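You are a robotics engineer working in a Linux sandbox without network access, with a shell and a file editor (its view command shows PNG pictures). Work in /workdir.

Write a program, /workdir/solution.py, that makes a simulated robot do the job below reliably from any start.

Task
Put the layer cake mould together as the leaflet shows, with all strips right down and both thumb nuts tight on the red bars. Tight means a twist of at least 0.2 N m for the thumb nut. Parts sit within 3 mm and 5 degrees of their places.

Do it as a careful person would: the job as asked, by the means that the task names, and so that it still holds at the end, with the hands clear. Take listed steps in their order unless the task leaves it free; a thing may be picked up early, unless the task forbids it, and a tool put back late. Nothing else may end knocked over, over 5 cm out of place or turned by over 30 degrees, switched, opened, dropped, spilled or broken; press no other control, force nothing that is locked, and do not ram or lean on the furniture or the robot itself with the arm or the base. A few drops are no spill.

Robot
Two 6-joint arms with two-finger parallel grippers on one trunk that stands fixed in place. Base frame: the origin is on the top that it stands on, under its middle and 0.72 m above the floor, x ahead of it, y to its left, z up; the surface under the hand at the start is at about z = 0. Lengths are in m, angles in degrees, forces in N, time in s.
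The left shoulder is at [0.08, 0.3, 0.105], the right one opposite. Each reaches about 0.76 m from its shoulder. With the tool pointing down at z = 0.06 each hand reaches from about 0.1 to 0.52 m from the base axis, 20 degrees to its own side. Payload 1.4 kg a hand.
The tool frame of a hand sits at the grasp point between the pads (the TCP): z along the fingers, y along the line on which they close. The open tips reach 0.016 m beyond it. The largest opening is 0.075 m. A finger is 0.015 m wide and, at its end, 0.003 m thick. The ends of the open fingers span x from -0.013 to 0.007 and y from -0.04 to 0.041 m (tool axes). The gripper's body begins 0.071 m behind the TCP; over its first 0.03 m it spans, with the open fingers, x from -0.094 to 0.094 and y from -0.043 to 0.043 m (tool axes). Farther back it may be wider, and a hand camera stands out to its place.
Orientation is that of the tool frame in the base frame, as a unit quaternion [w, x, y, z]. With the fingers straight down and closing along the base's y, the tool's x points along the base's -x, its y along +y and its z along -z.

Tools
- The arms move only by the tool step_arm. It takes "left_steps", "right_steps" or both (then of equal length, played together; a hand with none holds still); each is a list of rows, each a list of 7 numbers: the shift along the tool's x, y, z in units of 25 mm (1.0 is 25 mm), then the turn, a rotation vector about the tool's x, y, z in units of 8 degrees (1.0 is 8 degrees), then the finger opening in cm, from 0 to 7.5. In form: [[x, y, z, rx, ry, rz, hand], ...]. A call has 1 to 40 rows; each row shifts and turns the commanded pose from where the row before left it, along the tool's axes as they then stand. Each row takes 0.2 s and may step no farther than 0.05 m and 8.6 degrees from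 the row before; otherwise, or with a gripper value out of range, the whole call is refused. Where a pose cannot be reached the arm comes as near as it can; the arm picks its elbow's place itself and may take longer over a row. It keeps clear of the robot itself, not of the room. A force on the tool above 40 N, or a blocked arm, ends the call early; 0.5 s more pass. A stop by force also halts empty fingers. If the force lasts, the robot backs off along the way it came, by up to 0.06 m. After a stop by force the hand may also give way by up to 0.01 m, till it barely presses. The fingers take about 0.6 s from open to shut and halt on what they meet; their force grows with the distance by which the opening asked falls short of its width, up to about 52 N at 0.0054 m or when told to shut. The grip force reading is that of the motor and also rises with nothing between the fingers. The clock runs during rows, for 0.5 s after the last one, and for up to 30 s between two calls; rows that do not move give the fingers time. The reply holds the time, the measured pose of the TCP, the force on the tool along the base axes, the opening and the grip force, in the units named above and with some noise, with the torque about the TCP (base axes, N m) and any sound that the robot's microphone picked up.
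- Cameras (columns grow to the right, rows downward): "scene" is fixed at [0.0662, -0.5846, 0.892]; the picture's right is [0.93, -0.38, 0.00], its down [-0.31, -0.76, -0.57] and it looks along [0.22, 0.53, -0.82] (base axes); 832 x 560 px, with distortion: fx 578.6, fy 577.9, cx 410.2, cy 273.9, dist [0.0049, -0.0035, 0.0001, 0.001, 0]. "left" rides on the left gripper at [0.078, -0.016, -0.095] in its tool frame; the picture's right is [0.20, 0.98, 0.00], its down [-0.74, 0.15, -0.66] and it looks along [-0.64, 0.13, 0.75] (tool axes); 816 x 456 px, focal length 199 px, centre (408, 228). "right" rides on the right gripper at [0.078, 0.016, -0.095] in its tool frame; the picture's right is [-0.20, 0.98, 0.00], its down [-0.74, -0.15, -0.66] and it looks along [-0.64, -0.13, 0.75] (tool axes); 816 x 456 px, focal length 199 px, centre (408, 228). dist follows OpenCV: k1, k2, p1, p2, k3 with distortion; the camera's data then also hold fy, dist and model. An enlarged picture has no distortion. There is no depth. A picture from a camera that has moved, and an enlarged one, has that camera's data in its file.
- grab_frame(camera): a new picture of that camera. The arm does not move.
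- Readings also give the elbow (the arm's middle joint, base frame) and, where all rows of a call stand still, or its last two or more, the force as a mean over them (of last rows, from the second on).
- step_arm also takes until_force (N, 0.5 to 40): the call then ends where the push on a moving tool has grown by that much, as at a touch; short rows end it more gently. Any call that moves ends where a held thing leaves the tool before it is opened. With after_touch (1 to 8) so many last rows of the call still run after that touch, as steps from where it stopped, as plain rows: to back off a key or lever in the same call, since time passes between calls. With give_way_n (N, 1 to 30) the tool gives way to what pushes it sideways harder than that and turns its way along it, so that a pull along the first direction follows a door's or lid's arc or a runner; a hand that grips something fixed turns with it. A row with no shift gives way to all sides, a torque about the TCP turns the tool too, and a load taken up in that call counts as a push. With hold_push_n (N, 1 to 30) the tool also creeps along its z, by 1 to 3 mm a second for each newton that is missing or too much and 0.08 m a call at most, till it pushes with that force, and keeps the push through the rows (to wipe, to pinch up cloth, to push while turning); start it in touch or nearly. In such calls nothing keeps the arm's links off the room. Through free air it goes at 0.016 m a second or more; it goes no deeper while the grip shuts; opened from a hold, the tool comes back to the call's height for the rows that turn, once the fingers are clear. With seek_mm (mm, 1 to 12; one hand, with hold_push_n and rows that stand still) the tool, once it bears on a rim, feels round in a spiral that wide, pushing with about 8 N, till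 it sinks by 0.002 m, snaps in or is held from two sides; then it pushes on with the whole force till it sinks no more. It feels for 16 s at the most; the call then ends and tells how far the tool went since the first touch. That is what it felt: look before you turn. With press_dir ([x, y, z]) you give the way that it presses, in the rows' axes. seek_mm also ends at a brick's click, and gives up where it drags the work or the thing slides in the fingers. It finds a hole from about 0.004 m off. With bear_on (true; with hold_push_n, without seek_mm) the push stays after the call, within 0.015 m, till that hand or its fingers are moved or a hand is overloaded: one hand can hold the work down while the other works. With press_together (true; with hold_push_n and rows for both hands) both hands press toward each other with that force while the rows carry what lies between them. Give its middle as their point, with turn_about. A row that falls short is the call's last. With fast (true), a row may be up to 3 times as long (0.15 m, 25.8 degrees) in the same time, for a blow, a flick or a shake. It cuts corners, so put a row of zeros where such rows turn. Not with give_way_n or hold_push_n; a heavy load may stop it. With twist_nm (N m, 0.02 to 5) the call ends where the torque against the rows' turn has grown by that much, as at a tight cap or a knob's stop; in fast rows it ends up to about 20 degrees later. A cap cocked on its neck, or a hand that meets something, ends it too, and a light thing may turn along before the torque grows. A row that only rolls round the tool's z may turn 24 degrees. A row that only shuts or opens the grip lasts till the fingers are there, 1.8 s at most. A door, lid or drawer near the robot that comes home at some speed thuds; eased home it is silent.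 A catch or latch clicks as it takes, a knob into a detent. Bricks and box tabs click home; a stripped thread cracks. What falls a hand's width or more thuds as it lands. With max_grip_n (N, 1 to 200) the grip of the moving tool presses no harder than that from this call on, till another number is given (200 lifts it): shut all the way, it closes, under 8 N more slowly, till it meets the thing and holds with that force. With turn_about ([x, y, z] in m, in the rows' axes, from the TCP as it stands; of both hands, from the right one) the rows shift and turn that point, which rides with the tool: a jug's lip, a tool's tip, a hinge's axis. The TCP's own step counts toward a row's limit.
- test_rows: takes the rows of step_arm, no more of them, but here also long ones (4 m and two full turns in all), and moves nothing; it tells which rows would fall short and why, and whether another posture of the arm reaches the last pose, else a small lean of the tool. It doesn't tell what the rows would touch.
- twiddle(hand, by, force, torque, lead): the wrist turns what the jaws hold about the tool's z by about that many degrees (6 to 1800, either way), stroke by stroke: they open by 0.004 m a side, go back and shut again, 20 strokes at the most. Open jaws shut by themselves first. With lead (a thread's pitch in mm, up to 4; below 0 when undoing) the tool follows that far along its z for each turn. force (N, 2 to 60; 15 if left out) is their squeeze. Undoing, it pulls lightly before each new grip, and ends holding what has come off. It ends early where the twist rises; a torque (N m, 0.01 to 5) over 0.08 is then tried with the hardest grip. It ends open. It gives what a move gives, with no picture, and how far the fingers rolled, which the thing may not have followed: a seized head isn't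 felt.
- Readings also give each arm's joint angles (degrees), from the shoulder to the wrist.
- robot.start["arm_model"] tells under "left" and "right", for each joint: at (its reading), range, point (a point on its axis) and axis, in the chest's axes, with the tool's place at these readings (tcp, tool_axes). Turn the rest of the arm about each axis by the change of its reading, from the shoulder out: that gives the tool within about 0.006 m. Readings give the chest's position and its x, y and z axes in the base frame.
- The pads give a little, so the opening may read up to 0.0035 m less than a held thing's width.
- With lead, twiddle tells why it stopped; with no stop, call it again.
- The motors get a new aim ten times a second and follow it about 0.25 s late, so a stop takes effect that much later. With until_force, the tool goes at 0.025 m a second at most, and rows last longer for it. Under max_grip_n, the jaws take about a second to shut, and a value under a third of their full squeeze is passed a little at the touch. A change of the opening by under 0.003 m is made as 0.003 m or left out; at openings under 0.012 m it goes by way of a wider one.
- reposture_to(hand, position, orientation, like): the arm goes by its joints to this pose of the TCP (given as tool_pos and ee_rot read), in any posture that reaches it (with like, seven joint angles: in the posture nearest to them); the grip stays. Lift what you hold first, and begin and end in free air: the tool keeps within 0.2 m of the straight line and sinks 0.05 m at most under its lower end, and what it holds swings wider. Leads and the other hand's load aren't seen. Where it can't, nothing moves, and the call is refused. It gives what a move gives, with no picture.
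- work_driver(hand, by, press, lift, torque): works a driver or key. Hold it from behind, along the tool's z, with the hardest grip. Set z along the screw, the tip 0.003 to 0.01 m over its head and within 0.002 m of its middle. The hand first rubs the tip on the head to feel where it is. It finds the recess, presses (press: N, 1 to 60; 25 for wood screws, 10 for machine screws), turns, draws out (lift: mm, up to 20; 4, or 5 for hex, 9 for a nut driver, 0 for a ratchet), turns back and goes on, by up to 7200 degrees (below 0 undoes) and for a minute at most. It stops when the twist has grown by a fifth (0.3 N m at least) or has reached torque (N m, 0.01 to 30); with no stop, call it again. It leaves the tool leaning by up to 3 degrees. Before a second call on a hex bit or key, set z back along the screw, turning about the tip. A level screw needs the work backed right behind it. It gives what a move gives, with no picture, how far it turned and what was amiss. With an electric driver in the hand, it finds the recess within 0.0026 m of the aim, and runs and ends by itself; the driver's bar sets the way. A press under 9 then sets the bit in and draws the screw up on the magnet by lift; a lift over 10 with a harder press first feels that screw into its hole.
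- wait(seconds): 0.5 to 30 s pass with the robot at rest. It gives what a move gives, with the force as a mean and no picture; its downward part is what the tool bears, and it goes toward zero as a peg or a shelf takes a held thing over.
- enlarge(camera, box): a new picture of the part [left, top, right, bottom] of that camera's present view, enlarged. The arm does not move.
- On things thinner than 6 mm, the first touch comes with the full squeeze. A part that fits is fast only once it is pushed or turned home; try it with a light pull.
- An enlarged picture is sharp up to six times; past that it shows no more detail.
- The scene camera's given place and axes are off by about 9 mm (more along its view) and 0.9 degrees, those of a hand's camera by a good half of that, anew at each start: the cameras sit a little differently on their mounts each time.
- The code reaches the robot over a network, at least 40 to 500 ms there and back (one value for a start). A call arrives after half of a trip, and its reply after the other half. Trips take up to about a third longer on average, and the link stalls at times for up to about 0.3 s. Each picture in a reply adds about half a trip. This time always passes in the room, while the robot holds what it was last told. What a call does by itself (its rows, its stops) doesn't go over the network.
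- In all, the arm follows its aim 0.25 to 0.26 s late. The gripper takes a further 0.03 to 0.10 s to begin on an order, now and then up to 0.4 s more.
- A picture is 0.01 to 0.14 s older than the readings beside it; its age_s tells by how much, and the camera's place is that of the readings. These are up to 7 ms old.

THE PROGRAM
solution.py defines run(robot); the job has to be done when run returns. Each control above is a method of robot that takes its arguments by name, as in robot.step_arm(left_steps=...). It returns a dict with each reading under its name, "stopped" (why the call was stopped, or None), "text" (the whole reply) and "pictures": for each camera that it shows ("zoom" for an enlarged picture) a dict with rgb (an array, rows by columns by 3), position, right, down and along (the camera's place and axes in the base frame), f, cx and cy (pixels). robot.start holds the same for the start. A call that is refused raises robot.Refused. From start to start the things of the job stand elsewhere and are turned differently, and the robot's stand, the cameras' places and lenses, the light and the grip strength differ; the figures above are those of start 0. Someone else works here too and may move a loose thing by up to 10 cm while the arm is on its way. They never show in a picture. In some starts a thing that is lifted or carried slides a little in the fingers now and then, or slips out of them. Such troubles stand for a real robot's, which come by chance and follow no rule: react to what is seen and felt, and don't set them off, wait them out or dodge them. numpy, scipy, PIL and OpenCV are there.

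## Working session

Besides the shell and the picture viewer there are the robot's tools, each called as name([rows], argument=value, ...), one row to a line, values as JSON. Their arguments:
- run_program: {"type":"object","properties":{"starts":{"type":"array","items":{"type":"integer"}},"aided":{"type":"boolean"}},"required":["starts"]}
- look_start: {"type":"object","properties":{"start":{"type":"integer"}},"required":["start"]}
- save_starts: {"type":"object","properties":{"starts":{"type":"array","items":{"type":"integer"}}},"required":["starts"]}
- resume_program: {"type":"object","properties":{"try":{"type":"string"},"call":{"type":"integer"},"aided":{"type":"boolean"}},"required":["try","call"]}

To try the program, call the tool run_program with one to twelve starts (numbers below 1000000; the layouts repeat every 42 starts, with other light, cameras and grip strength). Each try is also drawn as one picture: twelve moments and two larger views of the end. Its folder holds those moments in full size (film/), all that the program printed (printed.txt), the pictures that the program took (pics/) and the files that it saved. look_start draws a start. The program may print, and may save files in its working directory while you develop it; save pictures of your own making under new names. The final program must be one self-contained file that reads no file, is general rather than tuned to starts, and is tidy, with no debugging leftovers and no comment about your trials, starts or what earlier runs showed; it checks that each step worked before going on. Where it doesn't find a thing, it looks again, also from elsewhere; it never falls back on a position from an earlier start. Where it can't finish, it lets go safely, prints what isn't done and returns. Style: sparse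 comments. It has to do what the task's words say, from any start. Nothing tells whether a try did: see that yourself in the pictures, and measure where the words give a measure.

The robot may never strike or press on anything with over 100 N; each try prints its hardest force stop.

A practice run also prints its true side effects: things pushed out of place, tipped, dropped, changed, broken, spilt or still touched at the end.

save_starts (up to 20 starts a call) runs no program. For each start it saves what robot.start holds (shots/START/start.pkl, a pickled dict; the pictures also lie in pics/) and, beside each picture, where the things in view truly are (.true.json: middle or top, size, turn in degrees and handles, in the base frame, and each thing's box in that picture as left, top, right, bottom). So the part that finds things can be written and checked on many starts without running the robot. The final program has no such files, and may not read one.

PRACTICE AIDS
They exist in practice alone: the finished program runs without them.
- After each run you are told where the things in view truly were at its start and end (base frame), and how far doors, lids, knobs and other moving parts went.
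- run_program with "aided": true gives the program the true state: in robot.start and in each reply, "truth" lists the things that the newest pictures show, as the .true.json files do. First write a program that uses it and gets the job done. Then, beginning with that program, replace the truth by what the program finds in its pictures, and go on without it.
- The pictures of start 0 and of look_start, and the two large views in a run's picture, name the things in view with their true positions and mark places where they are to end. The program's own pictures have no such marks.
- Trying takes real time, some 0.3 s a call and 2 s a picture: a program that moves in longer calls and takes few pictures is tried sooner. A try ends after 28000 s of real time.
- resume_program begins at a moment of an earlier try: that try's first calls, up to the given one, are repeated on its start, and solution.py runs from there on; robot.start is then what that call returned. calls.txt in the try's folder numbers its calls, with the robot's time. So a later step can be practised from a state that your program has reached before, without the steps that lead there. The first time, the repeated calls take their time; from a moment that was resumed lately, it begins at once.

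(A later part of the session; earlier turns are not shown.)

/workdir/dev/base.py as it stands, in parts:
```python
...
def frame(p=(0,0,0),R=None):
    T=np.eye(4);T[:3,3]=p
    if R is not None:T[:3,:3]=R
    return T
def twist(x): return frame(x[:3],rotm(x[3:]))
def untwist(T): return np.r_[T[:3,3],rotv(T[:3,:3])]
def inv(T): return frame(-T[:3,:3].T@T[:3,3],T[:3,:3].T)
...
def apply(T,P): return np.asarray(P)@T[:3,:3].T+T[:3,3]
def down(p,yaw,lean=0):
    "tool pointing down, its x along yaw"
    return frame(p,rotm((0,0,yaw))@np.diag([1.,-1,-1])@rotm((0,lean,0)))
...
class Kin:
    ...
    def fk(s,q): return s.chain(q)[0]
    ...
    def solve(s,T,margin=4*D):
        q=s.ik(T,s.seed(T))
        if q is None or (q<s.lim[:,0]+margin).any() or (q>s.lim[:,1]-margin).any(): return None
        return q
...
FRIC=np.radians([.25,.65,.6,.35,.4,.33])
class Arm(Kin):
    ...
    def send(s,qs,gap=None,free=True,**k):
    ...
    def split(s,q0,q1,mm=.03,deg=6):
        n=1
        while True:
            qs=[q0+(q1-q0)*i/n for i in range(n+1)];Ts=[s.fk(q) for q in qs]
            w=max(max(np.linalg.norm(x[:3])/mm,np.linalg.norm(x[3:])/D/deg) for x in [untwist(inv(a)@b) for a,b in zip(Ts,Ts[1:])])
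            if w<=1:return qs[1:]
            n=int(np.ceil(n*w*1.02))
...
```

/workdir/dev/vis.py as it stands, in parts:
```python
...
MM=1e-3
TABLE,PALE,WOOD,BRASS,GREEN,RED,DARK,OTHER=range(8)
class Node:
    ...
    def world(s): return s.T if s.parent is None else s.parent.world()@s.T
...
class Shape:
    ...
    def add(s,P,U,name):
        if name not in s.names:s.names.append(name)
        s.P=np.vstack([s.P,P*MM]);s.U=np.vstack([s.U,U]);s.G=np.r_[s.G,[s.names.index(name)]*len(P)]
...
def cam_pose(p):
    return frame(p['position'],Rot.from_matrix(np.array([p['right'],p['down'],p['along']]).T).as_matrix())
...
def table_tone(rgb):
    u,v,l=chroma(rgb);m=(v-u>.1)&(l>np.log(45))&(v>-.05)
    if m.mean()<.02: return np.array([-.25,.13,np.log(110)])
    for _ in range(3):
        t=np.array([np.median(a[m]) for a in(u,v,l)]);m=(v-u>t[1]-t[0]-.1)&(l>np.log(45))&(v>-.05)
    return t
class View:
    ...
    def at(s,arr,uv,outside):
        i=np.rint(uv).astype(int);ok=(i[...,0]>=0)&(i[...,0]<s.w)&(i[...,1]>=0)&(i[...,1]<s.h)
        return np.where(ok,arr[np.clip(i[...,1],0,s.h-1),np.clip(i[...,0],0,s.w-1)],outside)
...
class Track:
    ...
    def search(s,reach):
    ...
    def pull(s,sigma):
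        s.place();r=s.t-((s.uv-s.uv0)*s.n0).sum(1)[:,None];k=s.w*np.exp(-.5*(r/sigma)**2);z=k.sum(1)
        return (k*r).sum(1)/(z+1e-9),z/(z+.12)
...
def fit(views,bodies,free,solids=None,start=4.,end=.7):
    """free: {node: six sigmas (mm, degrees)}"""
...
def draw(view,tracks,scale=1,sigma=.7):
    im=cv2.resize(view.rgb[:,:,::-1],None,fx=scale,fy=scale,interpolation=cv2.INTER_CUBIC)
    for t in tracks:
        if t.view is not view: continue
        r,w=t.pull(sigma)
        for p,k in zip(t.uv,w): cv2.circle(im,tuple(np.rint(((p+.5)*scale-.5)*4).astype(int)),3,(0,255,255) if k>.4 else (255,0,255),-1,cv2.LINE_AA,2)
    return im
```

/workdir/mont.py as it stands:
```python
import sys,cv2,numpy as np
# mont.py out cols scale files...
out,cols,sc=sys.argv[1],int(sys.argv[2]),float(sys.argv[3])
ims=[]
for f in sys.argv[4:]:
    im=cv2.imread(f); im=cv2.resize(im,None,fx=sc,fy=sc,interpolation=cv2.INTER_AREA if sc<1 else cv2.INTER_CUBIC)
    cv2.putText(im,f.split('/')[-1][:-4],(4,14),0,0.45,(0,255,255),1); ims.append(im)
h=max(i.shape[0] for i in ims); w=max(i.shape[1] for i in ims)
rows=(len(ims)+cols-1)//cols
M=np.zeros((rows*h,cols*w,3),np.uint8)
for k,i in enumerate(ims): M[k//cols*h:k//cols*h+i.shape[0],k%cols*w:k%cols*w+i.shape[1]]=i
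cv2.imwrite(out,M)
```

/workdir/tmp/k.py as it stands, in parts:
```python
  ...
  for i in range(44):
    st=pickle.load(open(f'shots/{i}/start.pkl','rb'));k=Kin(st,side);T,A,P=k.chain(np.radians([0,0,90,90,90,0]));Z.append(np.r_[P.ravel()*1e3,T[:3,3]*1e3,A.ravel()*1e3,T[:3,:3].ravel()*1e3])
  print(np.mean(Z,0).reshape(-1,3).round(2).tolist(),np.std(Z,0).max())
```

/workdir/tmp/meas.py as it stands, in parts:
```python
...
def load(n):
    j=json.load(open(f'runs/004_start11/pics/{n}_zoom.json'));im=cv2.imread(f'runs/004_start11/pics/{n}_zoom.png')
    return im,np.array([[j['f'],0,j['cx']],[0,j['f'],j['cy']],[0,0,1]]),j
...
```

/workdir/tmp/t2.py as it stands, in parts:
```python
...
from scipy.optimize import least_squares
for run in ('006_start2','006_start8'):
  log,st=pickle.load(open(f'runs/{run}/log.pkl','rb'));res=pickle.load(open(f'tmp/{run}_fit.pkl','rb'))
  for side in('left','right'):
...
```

```bash
cd /workdir; cat > tmp/fing.py <<'E'
import sys,time; sys.path.insert(0,'/workdir/dev')
from vis import *
from scipy.optimize import least_squares
log,st=pickle.load(open('runs/006_start8/log.pkl','rb'))
k=Kin(st,'left');M=twist(np.r_[4.7e-3,2.6e-3,-2e-3,0,0,0])@inv(k.T0)@cam_pose(st['pictures']['left'])
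def px(P): Q=apply(inv(M),np.array(P)*MM);return Q[:2]/Q[2]*198.8+[407.5,227.5]
def uv(p,row): return np.array([p[0],p[1]-426*row])/1.85+[190,170]
obs={'tip':[(289,46),(496,84),(337,481),(452,502)],'knee':[(250,90),(530,138),(307,527),(478,553)],'next':[(95,210),(617,240),(183,643),(556,660)],'in':[(291,70),(483,112),(341,505),(441,530)]}
cfg=[(-1,37.5,0),(1,37.5,0),(-1,20,1),(1,20,1)];V={}
for n,o in obs.items():
    r=least_squares(lambda x:np.concatenate([px([x[0],s*(g+x[1]),x[2]])-uv(p,row) for p,(s,g,row) in zip(o,cfg)]),[0,0,0]);print(n,r.x,r.fun);V[n]=r.x
o=[(243,300),(469,283),(291,735),(424,705)]
r=least_squares(lambda x:np.concatenate([px(V['in']+(x[:3]-V['in'])*t+[0,g,0] if s>0 else (V['in']+(x[:3]-V['in'])*t+[0,g,0])*[1,-1,1])-uv(p,row) for p,(s,g,row),t in zip(o,cfg,[1,*x[3:]])]),[-40,0,-40,1,1,1]);print(r.x,r.fun)
for n,o in {'shoulder':[(72,237),(168,672)],'padtop':[(203,215),(287,652)],'sh2':[(180,247),(270,680)],'base':[(137,333),(188,738)]}.items():
    r=least_squares(lambda x:np.concatenate([px([x[0],s*(g+x[1]),x[2]])-uv(p,row) for p,(s,g,row) in zip(o,cfg[::2])]),[0,0,0]);print(n,r.x,r.fun)
for n,o in {'rbase':[(658,330),(588,752)]}.items():
    r=least_squares(lambda x:np.concatenate([px([x[0],s*(g+x[1]),x[2]])-uv(p,row) for p,(s,g,row) in zip(o,cfg[1::2])]),[0,0,0]);print(n,r.x,r.fun)
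E
python3 tmp/fing.py; python3 mont.py tmp/a.png 2 1 runs/006_start8/pics/{003,011}_zoom.png $(ls runs/006_start8/pics/*zoom.png | tail -2)
```

```text
tip [ 7.58  0.74 12.27] [-1.14  0.53  0.02 -0.66  0.34  0.36 -0.57 -0.51]
knee [  9.33   5.53 -15.78] [-2.09  0.91 -0.24 -1.55  0.9   0.15 -0.8   0.  ]
next [ -4.22  29.91 -45.57] [ 4.5  -6.67 -0.43  7.86 -0.84 -5.77  2.    7.72]
in [-0.86 -1.4   7.74] [-0.54  2.77  0.98 -2.93 -0.64  2.25 -0.49 -2.51]
[-58.56   2.6  -45.62   0.84   1.02   0.84] [-1.13 -0.25 -0.25 -0.02  0.49  0.1  -0.66 -0.06]
shoulder [  4.68  24.74 -59.96] [ 0.01 -0.08 -0.01  0.08]
padtop [  6.32   2.87 -53.54] [-0.05  0.5   0.06 -0.51]
sh2 [  5.25   4.84 -59.99] [ 0.05 -0.46 -0.05  0.48]
base [-86.13  41.93 -45.83] [ 0.47 -6.56 -0.47  6.67]
rbase [  2.11  25.87 -67.32] [-0.04  0.47  0.04 -0.46][ WARN:0@0.035] global loadsave.cpp:275 findDecoder imread_('runs/006_start8/pics/011_zoom.png'): can't open/read file: check file path/integrity
Traceback (most recent call last):
  File "/workdir/mont.py", line 6, in <module>
    im=cv2.imread(f); im=cv2.resize(im,None,fx=sc,fy=sc,interpolation=cv2.INTER_AREA if sc<1 else cv2.INTER_CUBIC)
                         ~~~~~~~~~~^^^^^^^^^^^^^^^^^^^^^^^^^^^^^^^^^^^^^^^^^^^^^^^^^^^^^^^^^^^^^^^^^^^^^^^^^^^^^^^
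cv2.error: OpenCV(4.12.0) /io/opencv/modules/imgproc/src/resize.cpp:4208: error: (-215:Assertion failed) !ssize.empty() in function 'resize'
```

View /workdir/tmp/a.png

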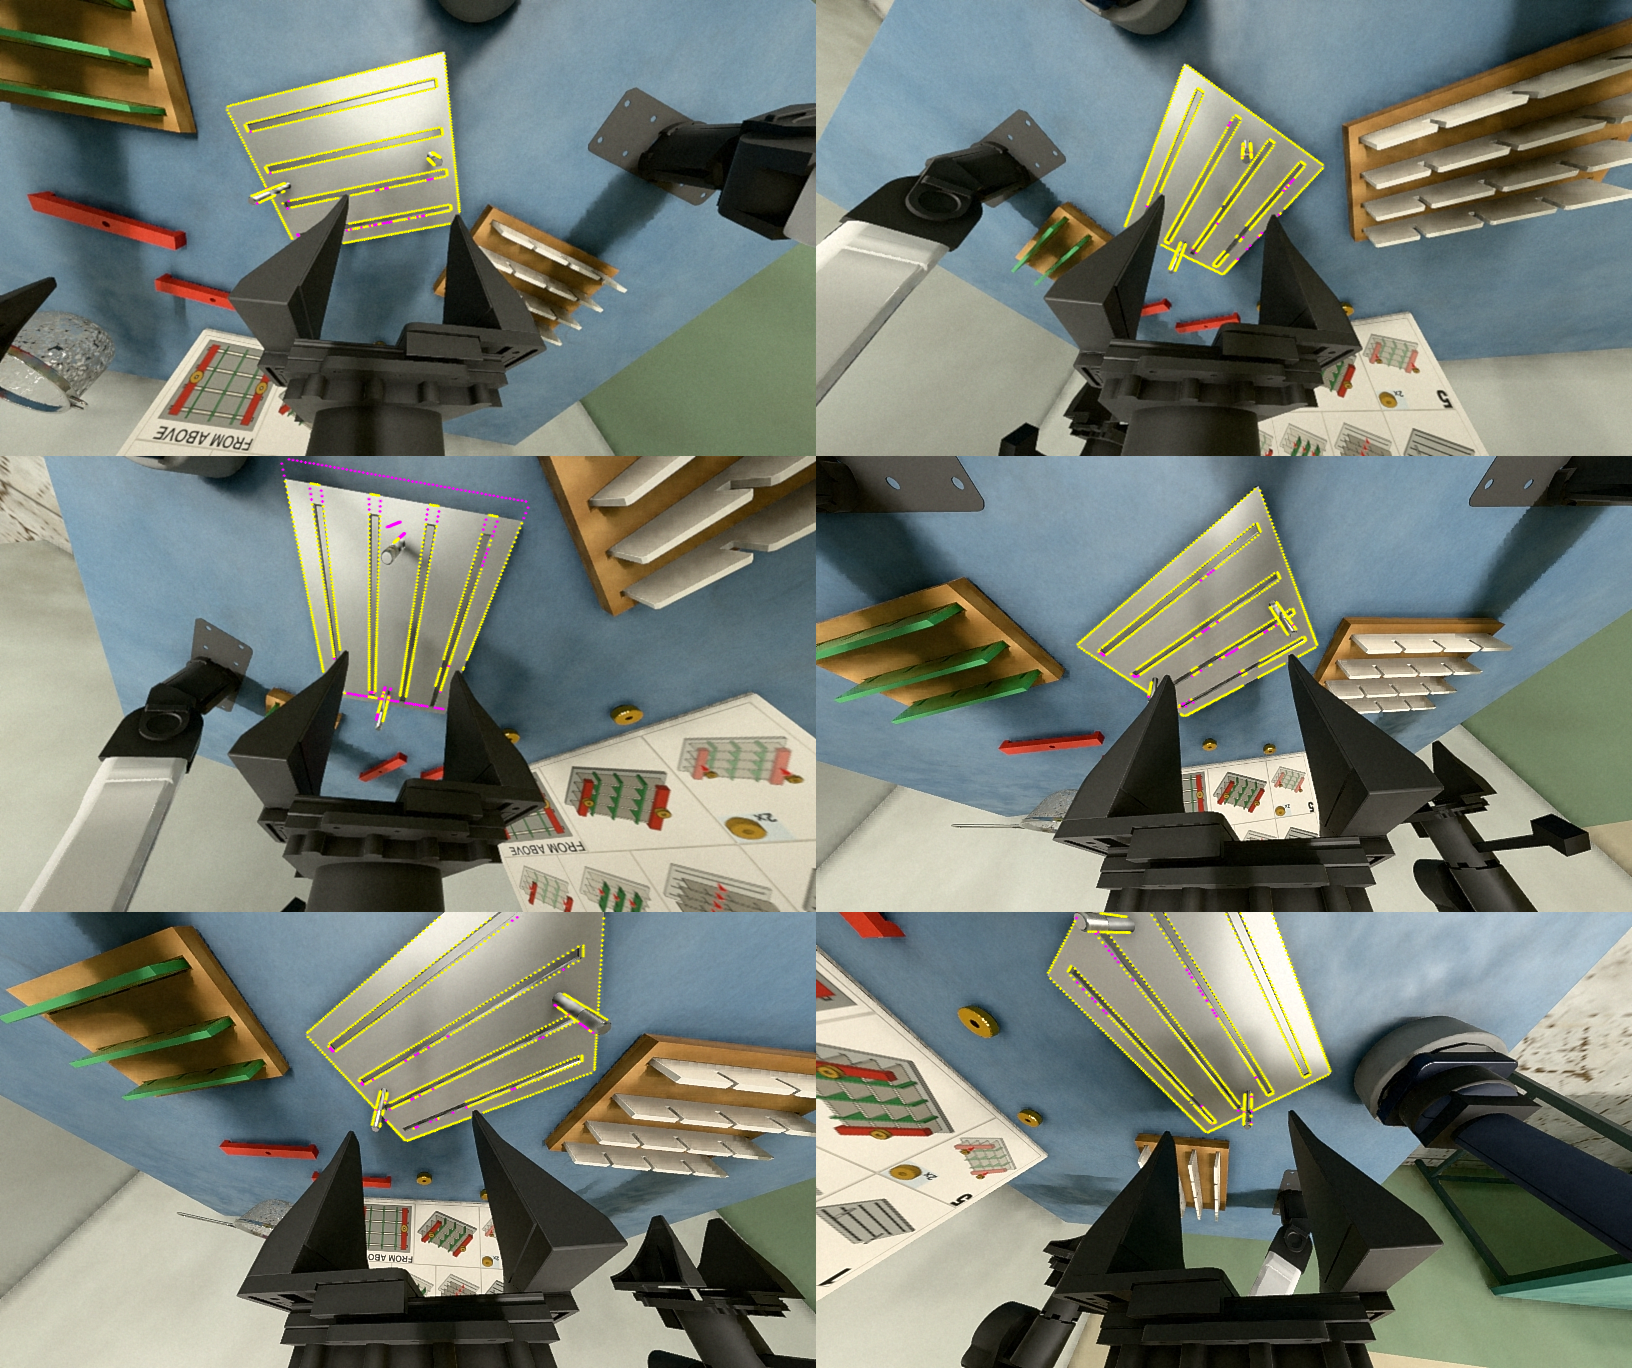

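```bash
cd /workdir; cat > tmp/fing2.py <<'E'
import sys,time; sys.path.insert(0,'/workdir/dev')
from vis import *
import vis
V=np.array([[-50,2.2,-38],[-9,0,8],[2,0,15],[7,0,15],[7,2,15],[8,5.5,-14],[6,16,-40]],float)
SEG=[(0,1,16),(1,2,4),(3,4,3),(4,5,10),(5,6,10)]
def basis():
    B=[];Ud=[]
    for a,b,n in SEG:
        for t in (np.arange(n)+1)/(n+1):
            w=np.zeros(len(V));w[a]=1-t;w[b]=t;B.append(w);u=np.zeros(len(V));u[a]=-1;u[b]=1;Ud.append(u)
    return np.array(B),np.array(Ud)
B,Ud=basis()
def shape(sgn):
    s=Shape(DARK);U=Ud@V;s.add(B@V*[1,sgn,1],U/np.linalg.norm(U,axis=1)[:,None]*[1,sgn,1],'');s.G=np.arange(len(B));return s
sets=[]
for i in range(44):
    st=pickle.load(open(f'shots/{i}/start.pkl','rb'))
    for side in('left','right'):
        M=inv(Kin(st,side).T0)@cam_pose(st['pictures'][side]);sets.append([M,[(st['pictures'][side],.075)]])
for run,i in(('006_start2',2),('006_start8',8)):
    log,st=pickle.load(open(f'runs/{run}/log.pkl','rb'))
    for j,side in enumerate(('left','right')):
        sets[2*i+j][1]+=[(l[4],l[7]) for l in log if l[0]=='pic' and l[1]==side and l[2]=='fingers' and l[7]>.039]
S=[]
for M,pics in sets:
    mount=Node(np.eye(4));cam=Node(M,mount);tone=table_tone(pics[0][0]['rgb'])
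    vs=[View(p,cam,tone) for p,g in pics]
    for v in vs: v.rgb=None if len(vs)==1 else v.rgb
    S.append((mount,vs,[g for p,g in pics]))
del sets
sig=np.array([3.5]*3+[.3]*3)*np.repeat([MM,D],3)
for it in range(9):
    n=V.size;H=np.eye(n)/6**2;g=np.zeros(n);keep=[];sc=[];X=[]
    for mount,vs,gaps in S:
        def bod(gap): return [Node(frame((0,s*gap/2,0)),None,shape(s)) for s in(-1,1)]
        if it in(0,3):
            best=None
            for j,d in enumerate([(0,0,0),(0,7,0),(0,-7,0),(5,0,5),(-5,0,-5)]):
                mount.T=frame(np.array(d)*MM);b=bod(.075);o,C,tk=fit(vs[:1],b,{mount:[5]*3+[.3]*3},start=8,end=1.5);s=sum(o[k][0] for k in b)
                if best is None or s>best[0]:best=(s,mount.T)
            mount.T=best[1]
        Hm=np.diag(1/sig**2);gm=-untwist(mount.T)/sig**2;Hv=np.zeros((n,n));Hx=np.zeros((6,n));gv=np.zeros(n);sg=max(.8,3-it*.5);tot=0
        for v,gap in zip(vs,gaps):
            for s,b in zip((-1,1),bod(gap)):
                t=Track(v,b,[]);t.search(3*sg*v.f/199);r,w=t.pull(sg*(v.f/199)**.7);Q=t.Q;A=inv(v.cam.world());tot+=w.mean()/2/len(vs)
                if gap<.06: w=w*((t.G>=20)|(s*v.cam.world()[1,3]<0))
                a=np.c_[t.n0,-(t.n0*Q[:,:2]).sum(1)/Q[:,2]]*v.f/Q[:,2:];F=A@mount.world();bb=a@F[:3,:3]
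                Jm=-np.c_[bb,np.cross(apply(inv(F),Q),bb)];Jv=(B[t.G][:,:,None]*((a@A[:3,:3])*[1,s,1]*MM)[:,None]).reshape(len(Q),-1)
                w=w/.5**2/(v.f/199)
                Hm+=Jm.T@(Jm*w[:,None]);gm+=Jm.T@(w*r);Hv+=Jv.T@(Jv*w[:,None]);Hx+=Jm.T@(Jv*w[:,None]);gv+=Jv.T@(w*r)
        Hi=np.linalg.inv(Hm);keep.append((Hi,gm,Hx));sc.append(tot)
        if tot>.5: H+=Hv-Hx.T@Hi@Hx;g+=gv-Hx.T@Hi@gm
    dv=np.linalg.solve(H,g);V=V+dv.reshape(-1,3)
    for (mount,_,_),(Hi,gm,Hx) in zip(S,keep): mount.T=mount.T@twist(Hi@(gm-Hx@dv));X.append(untwist(mount.T)/np.repeat([MM,D],3))
    print(it,np.percentile(sc,[0,5,50]),np.mean(X,0),np.std(X,0),np.abs(X).max(0))
print(V.round(2).tolist());print([X[k] for k in(4,5,16,17)])
ims=[]
for k in(4,5,16,17):
    v=S[k][1][2];ims.append(draw(v,[(t.search(4),t)[1] for t in[Track(v,b,[]) for b in bod(.075)]],sigma=1.5))
cv2.imwrite('tmp/a.png',np.vstack([np.hstack(ims[:2]),np.hstack(ims[2:])])[::1])
E
python3 tmp/fing2.py
```

```text
0 [0.63 0.69 0.79] [ 0.03  0.24 -0.02 -0.04 -0.    0.  ] [3.96 3.24 5.09 0.24 0.33 0.31] [10.1  12.15 12.36  0.77  0.9   0.95]
1 [0.65 0.72 0.83] [ 0.02  0.26  0.   -0.03 -0.    0.04] [3.98 3.25 5.15 0.24 0.28 0.24] [10.16 12.12 12.21  0.58  0.86  0.62]
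2 [0.65 0.72 0.83] [-0.    0.25 -0.   -0.03  0.    0.01] [3.99 3.25 5.15 0.23 0.23 0.22] [10.17 12.08 12.21  0.56  0.73  0.66]
3 [0.65 0.71 0.83] [-0.01  0.24 -0.   -0.03 -0.    0.01] [3.99 3.24 5.14 0.21 0.2  0.2 ] [10.11 12.07 12.23  0.52  0.56  0.67]
4 [0.63 0.71 0.82] [-0.01  0.24  0.   -0.03 -0.    0.01] [4.01 3.24 5.18 0.22 0.21 0.2 ] [10.2  12.08 12.27  0.56  0.56  0.65]
5 [0.62 0.71 0.82] [-0.01  0.23  0.01 -0.02 -0.    0.  ] [4.01 3.24 5.19 0.22 0.21 0.2 ] [10.22 12.09 12.3   0.58  0.56  0.65]
6 [0.62 0.71 0.82] [-0.    0.23  0.   -0.02 -0.    0.  ] [4.02 3.24 5.2  0.22 0.21 0.21] [10.24 12.09 12.32  0.58  0.56  0.63]
7 [0.62 0.71 0.82] [-0.    0.23  0.   -0.02 -0.    0.  ] [4.02 3.24 5.2  0.22 0.21 0.21] [10.26 12.09 12.31  0.59  0.56  0.63]
8 [0.62 0.71 0.82] [-0.    0.23  0.   -0.02 -0.    0.  ] [4.02 3.24 5.2  0.22 0.21 0.21] [10.26 12.09 12.3   0.59  0.56  0.63]
[[-51.46, 2.2, -36.81], [-6.94, -0.36, 13.04], [3.95, 0.24, 15.46], [5.96, -0.16, 13.55], [6.02, 2.51, 14.46], [5.89, 7.43, -12.55], [5.93, 18.46, -39.02]]
[array([ 3.7 ,  7.53, -1.48, -0.06, -0.25, -0.23]), array([ 1.84,  1.02, -3.07, -0.03, -0.01,  0.63]), array([ 4.75,  2.28, -3.79,  0.07, -0.08, -0.32]), array([-2.35, -2.66, 10.27,  0.09, -0.16, -0.05])]
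```

View /workdir/tmp/a.png

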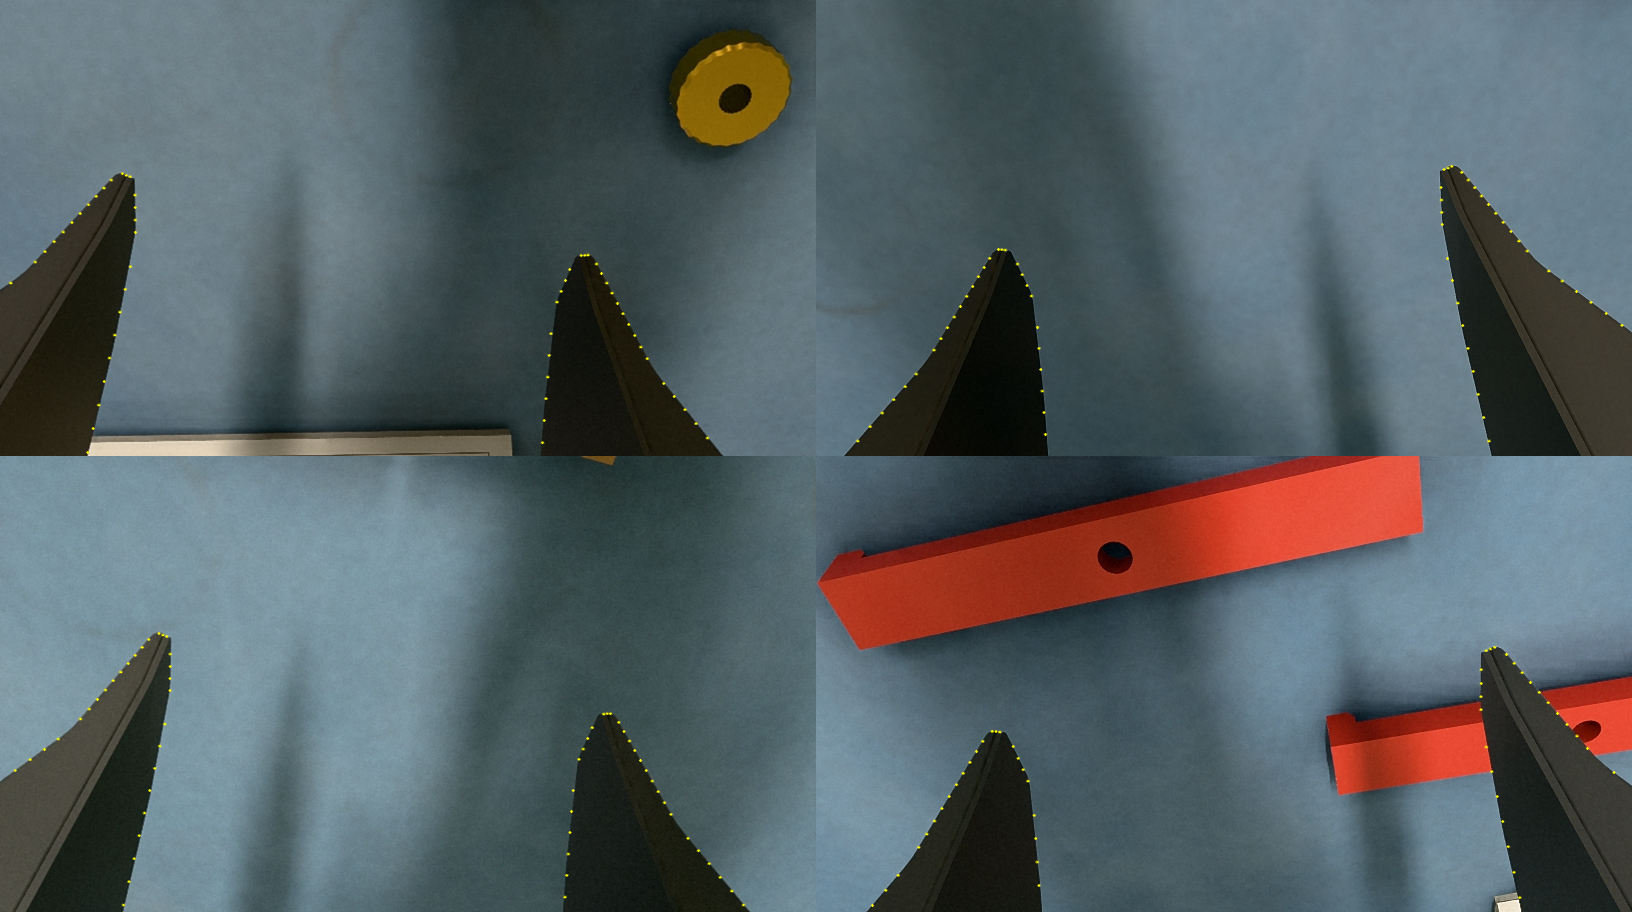

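```bash
cd /workdir; cat > solution.py <<'E'
import sys,time; sys.path.insert(0,'/workdir/dev')
from base import *
def run(robot):
    log=[];rng=np.random.default_rng(1);out=[]
    a=Arm(robot,'left',log)
    S=np.array([1,1,-1,1,1,1.])
    def raw(qs): a.send(qs,free=False)
    for trial in range(24):
        while True:
            T=down([rng.uniform(.25,.4),rng.uniform(.05,.3),.125],rng.uniform(-np.pi,np.pi),rng.uniform(-15,5)*D);q=a.solve(T,8*D)
            if q is not None and min(a.fk(a.q+(q-a.q)*t)[2,3] for t in np.linspace(0,1,10))>.1:break
        mode=trial%4;E=[];t0=time.time();c=q.copy()
        if mode==0:
            for i in range(5):
                e=q-a.q
                if i==0: raw(a.split(a.qc,q+FRIC*np.sign(e)))
                else:
                    d=a.qc-a.q;want=.75*FRIC*np.sign(e);d=np.where(np.abs(e)<.05*D,d*.8,np.where(d*np.sign(e)<want*np.sign(e),want,d)+e);raw([a.q+d]*2)
                E.append(untwist(inv(T)@a.fk(a.q)))
        else:
            amps={1:[1.4,1.2,1,.8,.6,.4],2:[1.6,1.3,1.,.7],3:[2,1.75,1.5,1.25,1,.75,.5]}[mode];rep={1:2,2:2,3:1}[mode]
            for i in range(5):
                qs=a.split(a.qc,c) if i==0 else []
                for j,k in enumerate(amps): qs+=[c+FRIC*S*k*(-1)**j]*rep
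                raw(qs+[c]);c=c+(q-a.q);E.append(untwist(inv(T)@a.fk(a.q)))
        out.append((mode,E,time.time()-t0))
    pickle.dump((log,out),open('log.pkl','wb'))
    for m in range(4):
        E=np.array([o[1] for o in out if o[0]==m]);print(m,np.sqrt((E[...,:3]**2).sum(2).mean(0))*1e3,np.sqrt((E[...,3:]**2).sum(2).mean(0))/D,np.mean([o[2] for o in out if o[0]==m]))
E
cat > tmp/t3.py <<'E'
exec(open('/workdir/tmp/t2.py').read().split("for run in")[0])
for run in ('006_start2','006_start8'):
  log,st=pickle.load(open(f'runs/{run}/log.pkl','rb'));res=pickle.load(open(f'tmp/{run}_fit.pkl','rb'))
  for side in('left','right'):
    k=Kin(st,side);M=inv(k.T0)@cam_pose(st['pictures'][side]);R=[r for r in res if r[0]==side]
    L=[l for l in log if l[1]==side and (l[0]=='step' or l[2]=='plate')]
    ok=[r[5][0]/r[5][1]>.76 for r in R]
    for mode in ('elastic','play','both'):
        def f(x,raw=False):
            o=[];b=np.abs(x[6:12])*D*(mode!='elastic');link=k.at.copy();i=0
            for l in L:
                if l[0]=='step': link=np.clip(link,l[5]-b,l[5]+b);continue
                r=R[i];i+=1;link=np.clip(link,r[1]-b,r[1]+b)
                if not ok[i-1]:continue
                q=link+D*(x[:6]+(mode!='play')*x[12:18]*(r[2]-r[1])/FRIC+x[18:24]*(r[1]-R[0][1]))
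                B=twist(np.array([x[30]*MM,x[31]*MM,x[33]*MM,x[34]*D,x[35]*D,x[32]*D*.1]))
                T=B@k.fk(q)@twist(x[24:30]*np.repeat([MM,D],3));e=untwist(inv(T)@r[3]@inv(M));o.append(e/np.repeat([MM,D],3))
            o=np.array(o)
            if raw:return o
            return np.r_[(o/[.5,.5,.5,.15,.15,.15]).ravel(),x/np.r_[[4]*6,[1]*6,[1]*6,[2]*6,4,4,4,.5,.5,.5,3,3,10,3,1,1]]
        x0=np.zeros(36);x0[6:12]=.05
        x=least_squares(f,x0,loss='soft_l1',max_nfev=20).x;o=f(x,True)
        print(run,side,mode,'rms',np.sqrt((o**2).mean(0)),np.abs(x[6:12]),x[12:18])
E
python3 tmp/t3.py
```

```text
006_start2 left elastic rms [0.49 0.32 0.19 0.12 0.09 0.06] [0. 0. 0. 0. 0. 0.] [-0.14 -0.03 -0.01 -0.02 -0.04 -0.05]
006_start2 left play rms [2.26 5.17 0.65 0.16 0.1  0.23] [0.44 0.14 0.13 0.07 0.14 0.07] [-0. -0.  0. -0.  0.  0.]
006_start2 left both rms [0.46 0.31 0.19 0.12 0.09 0.07] [0.14 0.01 0.02 0.01 0.   0.04] [-0.03 -0.03 -0.   -0.01 -0.05 -0.03]
006_start2 right elastic rms [0.36 0.37 0.23 0.08 0.07 0.06] [0. 0. 0. 0. 0. 0.] [-0.18 -0.04 -0.03 -0.03 -0.04 -0.02]
006_start2 right play rms [0.55 0.66 0.41 0.16 0.11 0.07] [0.18 0.08 0.05 0.05 0.05 0.04] [ 0. -0. -0.  0.  0.  0.]
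006_start2 right both rms [0.63 0.69 0.46 0.18 0.14 0.07] [0.18 0.07 0.04 0.06 0.12 0.02] [-0.01 -0.   -0.03  0.03  0.05 -0.04]
006_start8 left elastic rms [0.73 0.33 0.55 0.2  0.09 0.08] [0. 0. 0. 0. 0. 0.] [-0.1  -0.06 -0.    0.02 -0.02  0.01]
006_start8 left play rms [0.39 0.41 0.43 0.15 0.09 0.06] [0.19 0.13 0.14 0.1  0.01 0.09] [-0. -0. -0. -0. -0.  0.]
006_start8 left both rms [1.76 1.15 0.95 0.34 0.17 0.21] [0.47 0.01 0.   0.08 0.28 0.22] [ 0.12 -0.05 -0.1  -0.13  0.27  0.05]
006_start8 right elastic rms [0.46 0.39 0.19 0.1  0.09 0.07] [0. 0. 0. 0. 0. 0.] [-0.14 -0.03 -0.02 -0.02 -0.04 -0.02]
006_start8 right play rms [0.33 0.25 0.17 0.11 0.1  0.06] [0.17 0.06 0.05 0.04 0.02 0.03] [-0. -0. -0.  0. -0. -0.]
006_start8 right both rms [0.35 0.43 0.21 0.11 0.1  0.1 ] [0.1  0.03 0.04 0.01 0.01 0.05] [-0.1  -0.02  0.   -0.03 -0.05 -0.01]
```

run_program(starts=[3,20])

```text
start 3: the program ran to its end; ended at 349 s after 122 calls; force stops 0; side effects: none; picture: runs/007_start3/film.png
truly, at the start (base frame, m): mould base plate middle [0.244, 0.05, 0.039], turned 14.0 degrees; long mould strip middle [0.213, 0.326, 0.031], turned -77.0 degrees; long mould strip middle [0.252, 0.335, 0.031], turned -77.0 degrees; long mould strip middle [0.291, 0.344, 0.031], turned -77.0 degrees; long mould strip middle [0.33, 0.353, 0.031], turned -77.0 degrees; cross mould strip middle [0.191, -0.181, 0.029], turned -121.0 degrees; cross mould strip middle [0.225, -0.201, 0.029], turned -121.0 degrees; cross mould strip middle [0.259, -0.222, 0.029], turned -121.0 degrees; clamp bar middle [0.378, -0.166, 0.008], turned 112.0 degrees; clamp bar middle [0.474, -0.251, 0.008], turned -103.0 degrees; thumb nut middle [0.461, 0.266, 0.008], turned -53.0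 degrees; thumb nut middle [0.443, 0.21, 0.008], turned -69.0 degrees; long strip holder middle [0.272, 0.339, 0.011], turned -77.0 degrees; cross strip holder middle [0.225, -0.201, 0.011], turned -121.0 degrees; leaflet middle [0.623, 0.101, 0.133], turned -93.0 degrees; sieve middle [0.67, -0.39, 0.046], turned -100.0 degrees
truly, at the end (base frame, m): mould base plate middle [0.244, 0.05, 0.039], turned 14.0 degrees; long mould strip middle [0.213, 0.326, 0.031], turned -77.0 degrees; long mould strip middle [0.252, 0.335, 0.031], turned -77.0 degrees; long mould strip middle [0.291, 0.344, 0.031], turned -77.0 degrees; long mould strip middle [0.33, 0.353, 0.031], turned -77.0 degrees; cross mould strip middle [0.191, -0.181, 0.029], turned -121.0 degrees; cross mould strip middle [0.225, -0.201, 0.029], turned -121.0 degrees; cross mould strip middle [0.259, -0.222, 0.029], turned -121.0 degrees; clamp bar middle [0.378, -0.166, 0.008], turned 112.0 degrees; clamp bar middle [0.474, -0.251, 0.008], turned -103.0 degrees; thumb nut middle [0.461, 0.266, 0.008], turned -53.0 degrees; thumb nut middle [0.443, 0.21, 0.008], turned -69.0 degrees; long strip holder middle [0.272, 0.339, 0.011], turned -77.0 degrees; cross strip holder middle [0.225, -0.201, 0.011], turned -121.0 degrees; sieve middle [0.67, -0.39, 0.046], turned -100.0 degrees; leaflet middle [0.623, 0.101, 0.133], turned -93.0 degrees
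0 [1.9  2.4  1.44 1.29 1.55] [0.4  0.29 0.25 0.23 0.23] 4.425369660059611
1 [1.21 0.91 0.86 1.2  1.26] [0.34 0.22 0.31 0.2  0.27] 10.912170807520548
2 [1.43 1.53 1.27 1.41 1.3 ] [0.27 0.27 0.23 0.27 0.28] 8.844033161799112
3 [1.02 0.98 0.63 0.76 0.91] [0.42 0.2  0.2  0.21 0.26] 7.774597644805908

start 20: the program ran to its end; ended at 344 s after 122 calls; force stops 0; side effects: none; picture: runs/007_start20/film.png
truly, at the start (base frame, m): mould base plate middle [0.357, -0.006, 0.039], turned -177.0 degrees; long mould strip middle [0.25, 0.276, 0.031], turned -97.0 degrees; long mould strip middle [0.29, 0.272, 0.031], turned -97.0 degrees; long mould strip middle [0.33, 0.267, 0.031], turned -97.0 degrees; long mould strip middle [0.369, 0.262, 0.031], turned -97.0 degrees; cross mould strip middle [0.155, -0.222, 0.029], turned -100.0 degrees; cross mould strip middle [0.195, -0.229, 0.029], turned -100.0 degrees; cross mould strip middle [0.234, -0.236, 0.029], turned -100.0 degrees; clamp bar middle [0.344, -0.293, 0.008], turned -65.0 degrees; clamp bar middle [0.47, -0.265, 0.008], turned -109.0 degrees; thumb nut middle [0.488, 0.138, 0.008], turned 45.0 degrees; thumb nut middle [0.543, 0.166, 0.008], turned -170.0 degrees; long strip holder middle [0.31, 0.269, 0.011], turned -97.0 degrees; cross strip holder middle [0.195, -0.229, 0.011], turned -100.0 degrees; sieve middle [0.67, -0.49, 0.046], turned -100.0 degrees; leaflet middle [0.679, -0.05, 0.133], turned -90.0 degrees
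truly, at the end (base frame, m): mould base plate middle [0.357, -0.006, 0.039], turned -177.0 degrees; long mould strip middle [0.25, 0.276, 0.031], turned -97.0 degrees; long mould strip middle [0.29, 0.272, 0.031], turned -97.0 degrees; long mould strip middle [0.33, 0.267, 0.031], turned -97.0 degrees; long mould strip middle [0.369, 0.262, 0.031], turned -97.0 degrees; cross mould strip middle [0.155, -0.222, 0.029], turned -100.0 degrees; cross mould strip middle [0.195, -0.229, 0.029], turned -100.0 degrees; cross mould strip middle [0.234, -0.236, 0.029], turned -100.0 degrees; clamp bar middle [0.344, -0.293, 0.008], turned -65.0 degrees; clamp bar middle [0.47, -0.265, 0.008], turned -109.0 degrees; thumb nut middle [0.488, 0.138, 0.008], turned 45.0 degrees; thumb nut middle [0.543, 0.166, 0.008], turned -170.0 degrees; long strip holder middle [0.31, 0.269, 0.011], turned -97.0 degrees; cross strip holder middle [0.195, -0.229, 0.011], turned -100.0 degrees; sieve middle [0.67, -0.49, 0.046], turned -100.0 degrees; leaflet middle [0.679, -0.05, 0.133], turned -90.0 degrees
0 [1.1  1.38 1.24 0.79 0.77] [0.27 0.27 0.22 0.18 0.17] 4.338861544926961
1 [1.17 1.1  1.22 1.06 1.17] [0.27 0.17 0.25 0.27 0.25] 10.675862749417623
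2 [2.25 1.84 1.36 1.12 1.15] [0.34 0.23 0.23 0.3  0.23] 8.6671724319458
3 [1.47 1.07 0.77 0.95 1.05] [0.25 0.17 0.15 0.19 0.28] 7.835980375607808
```

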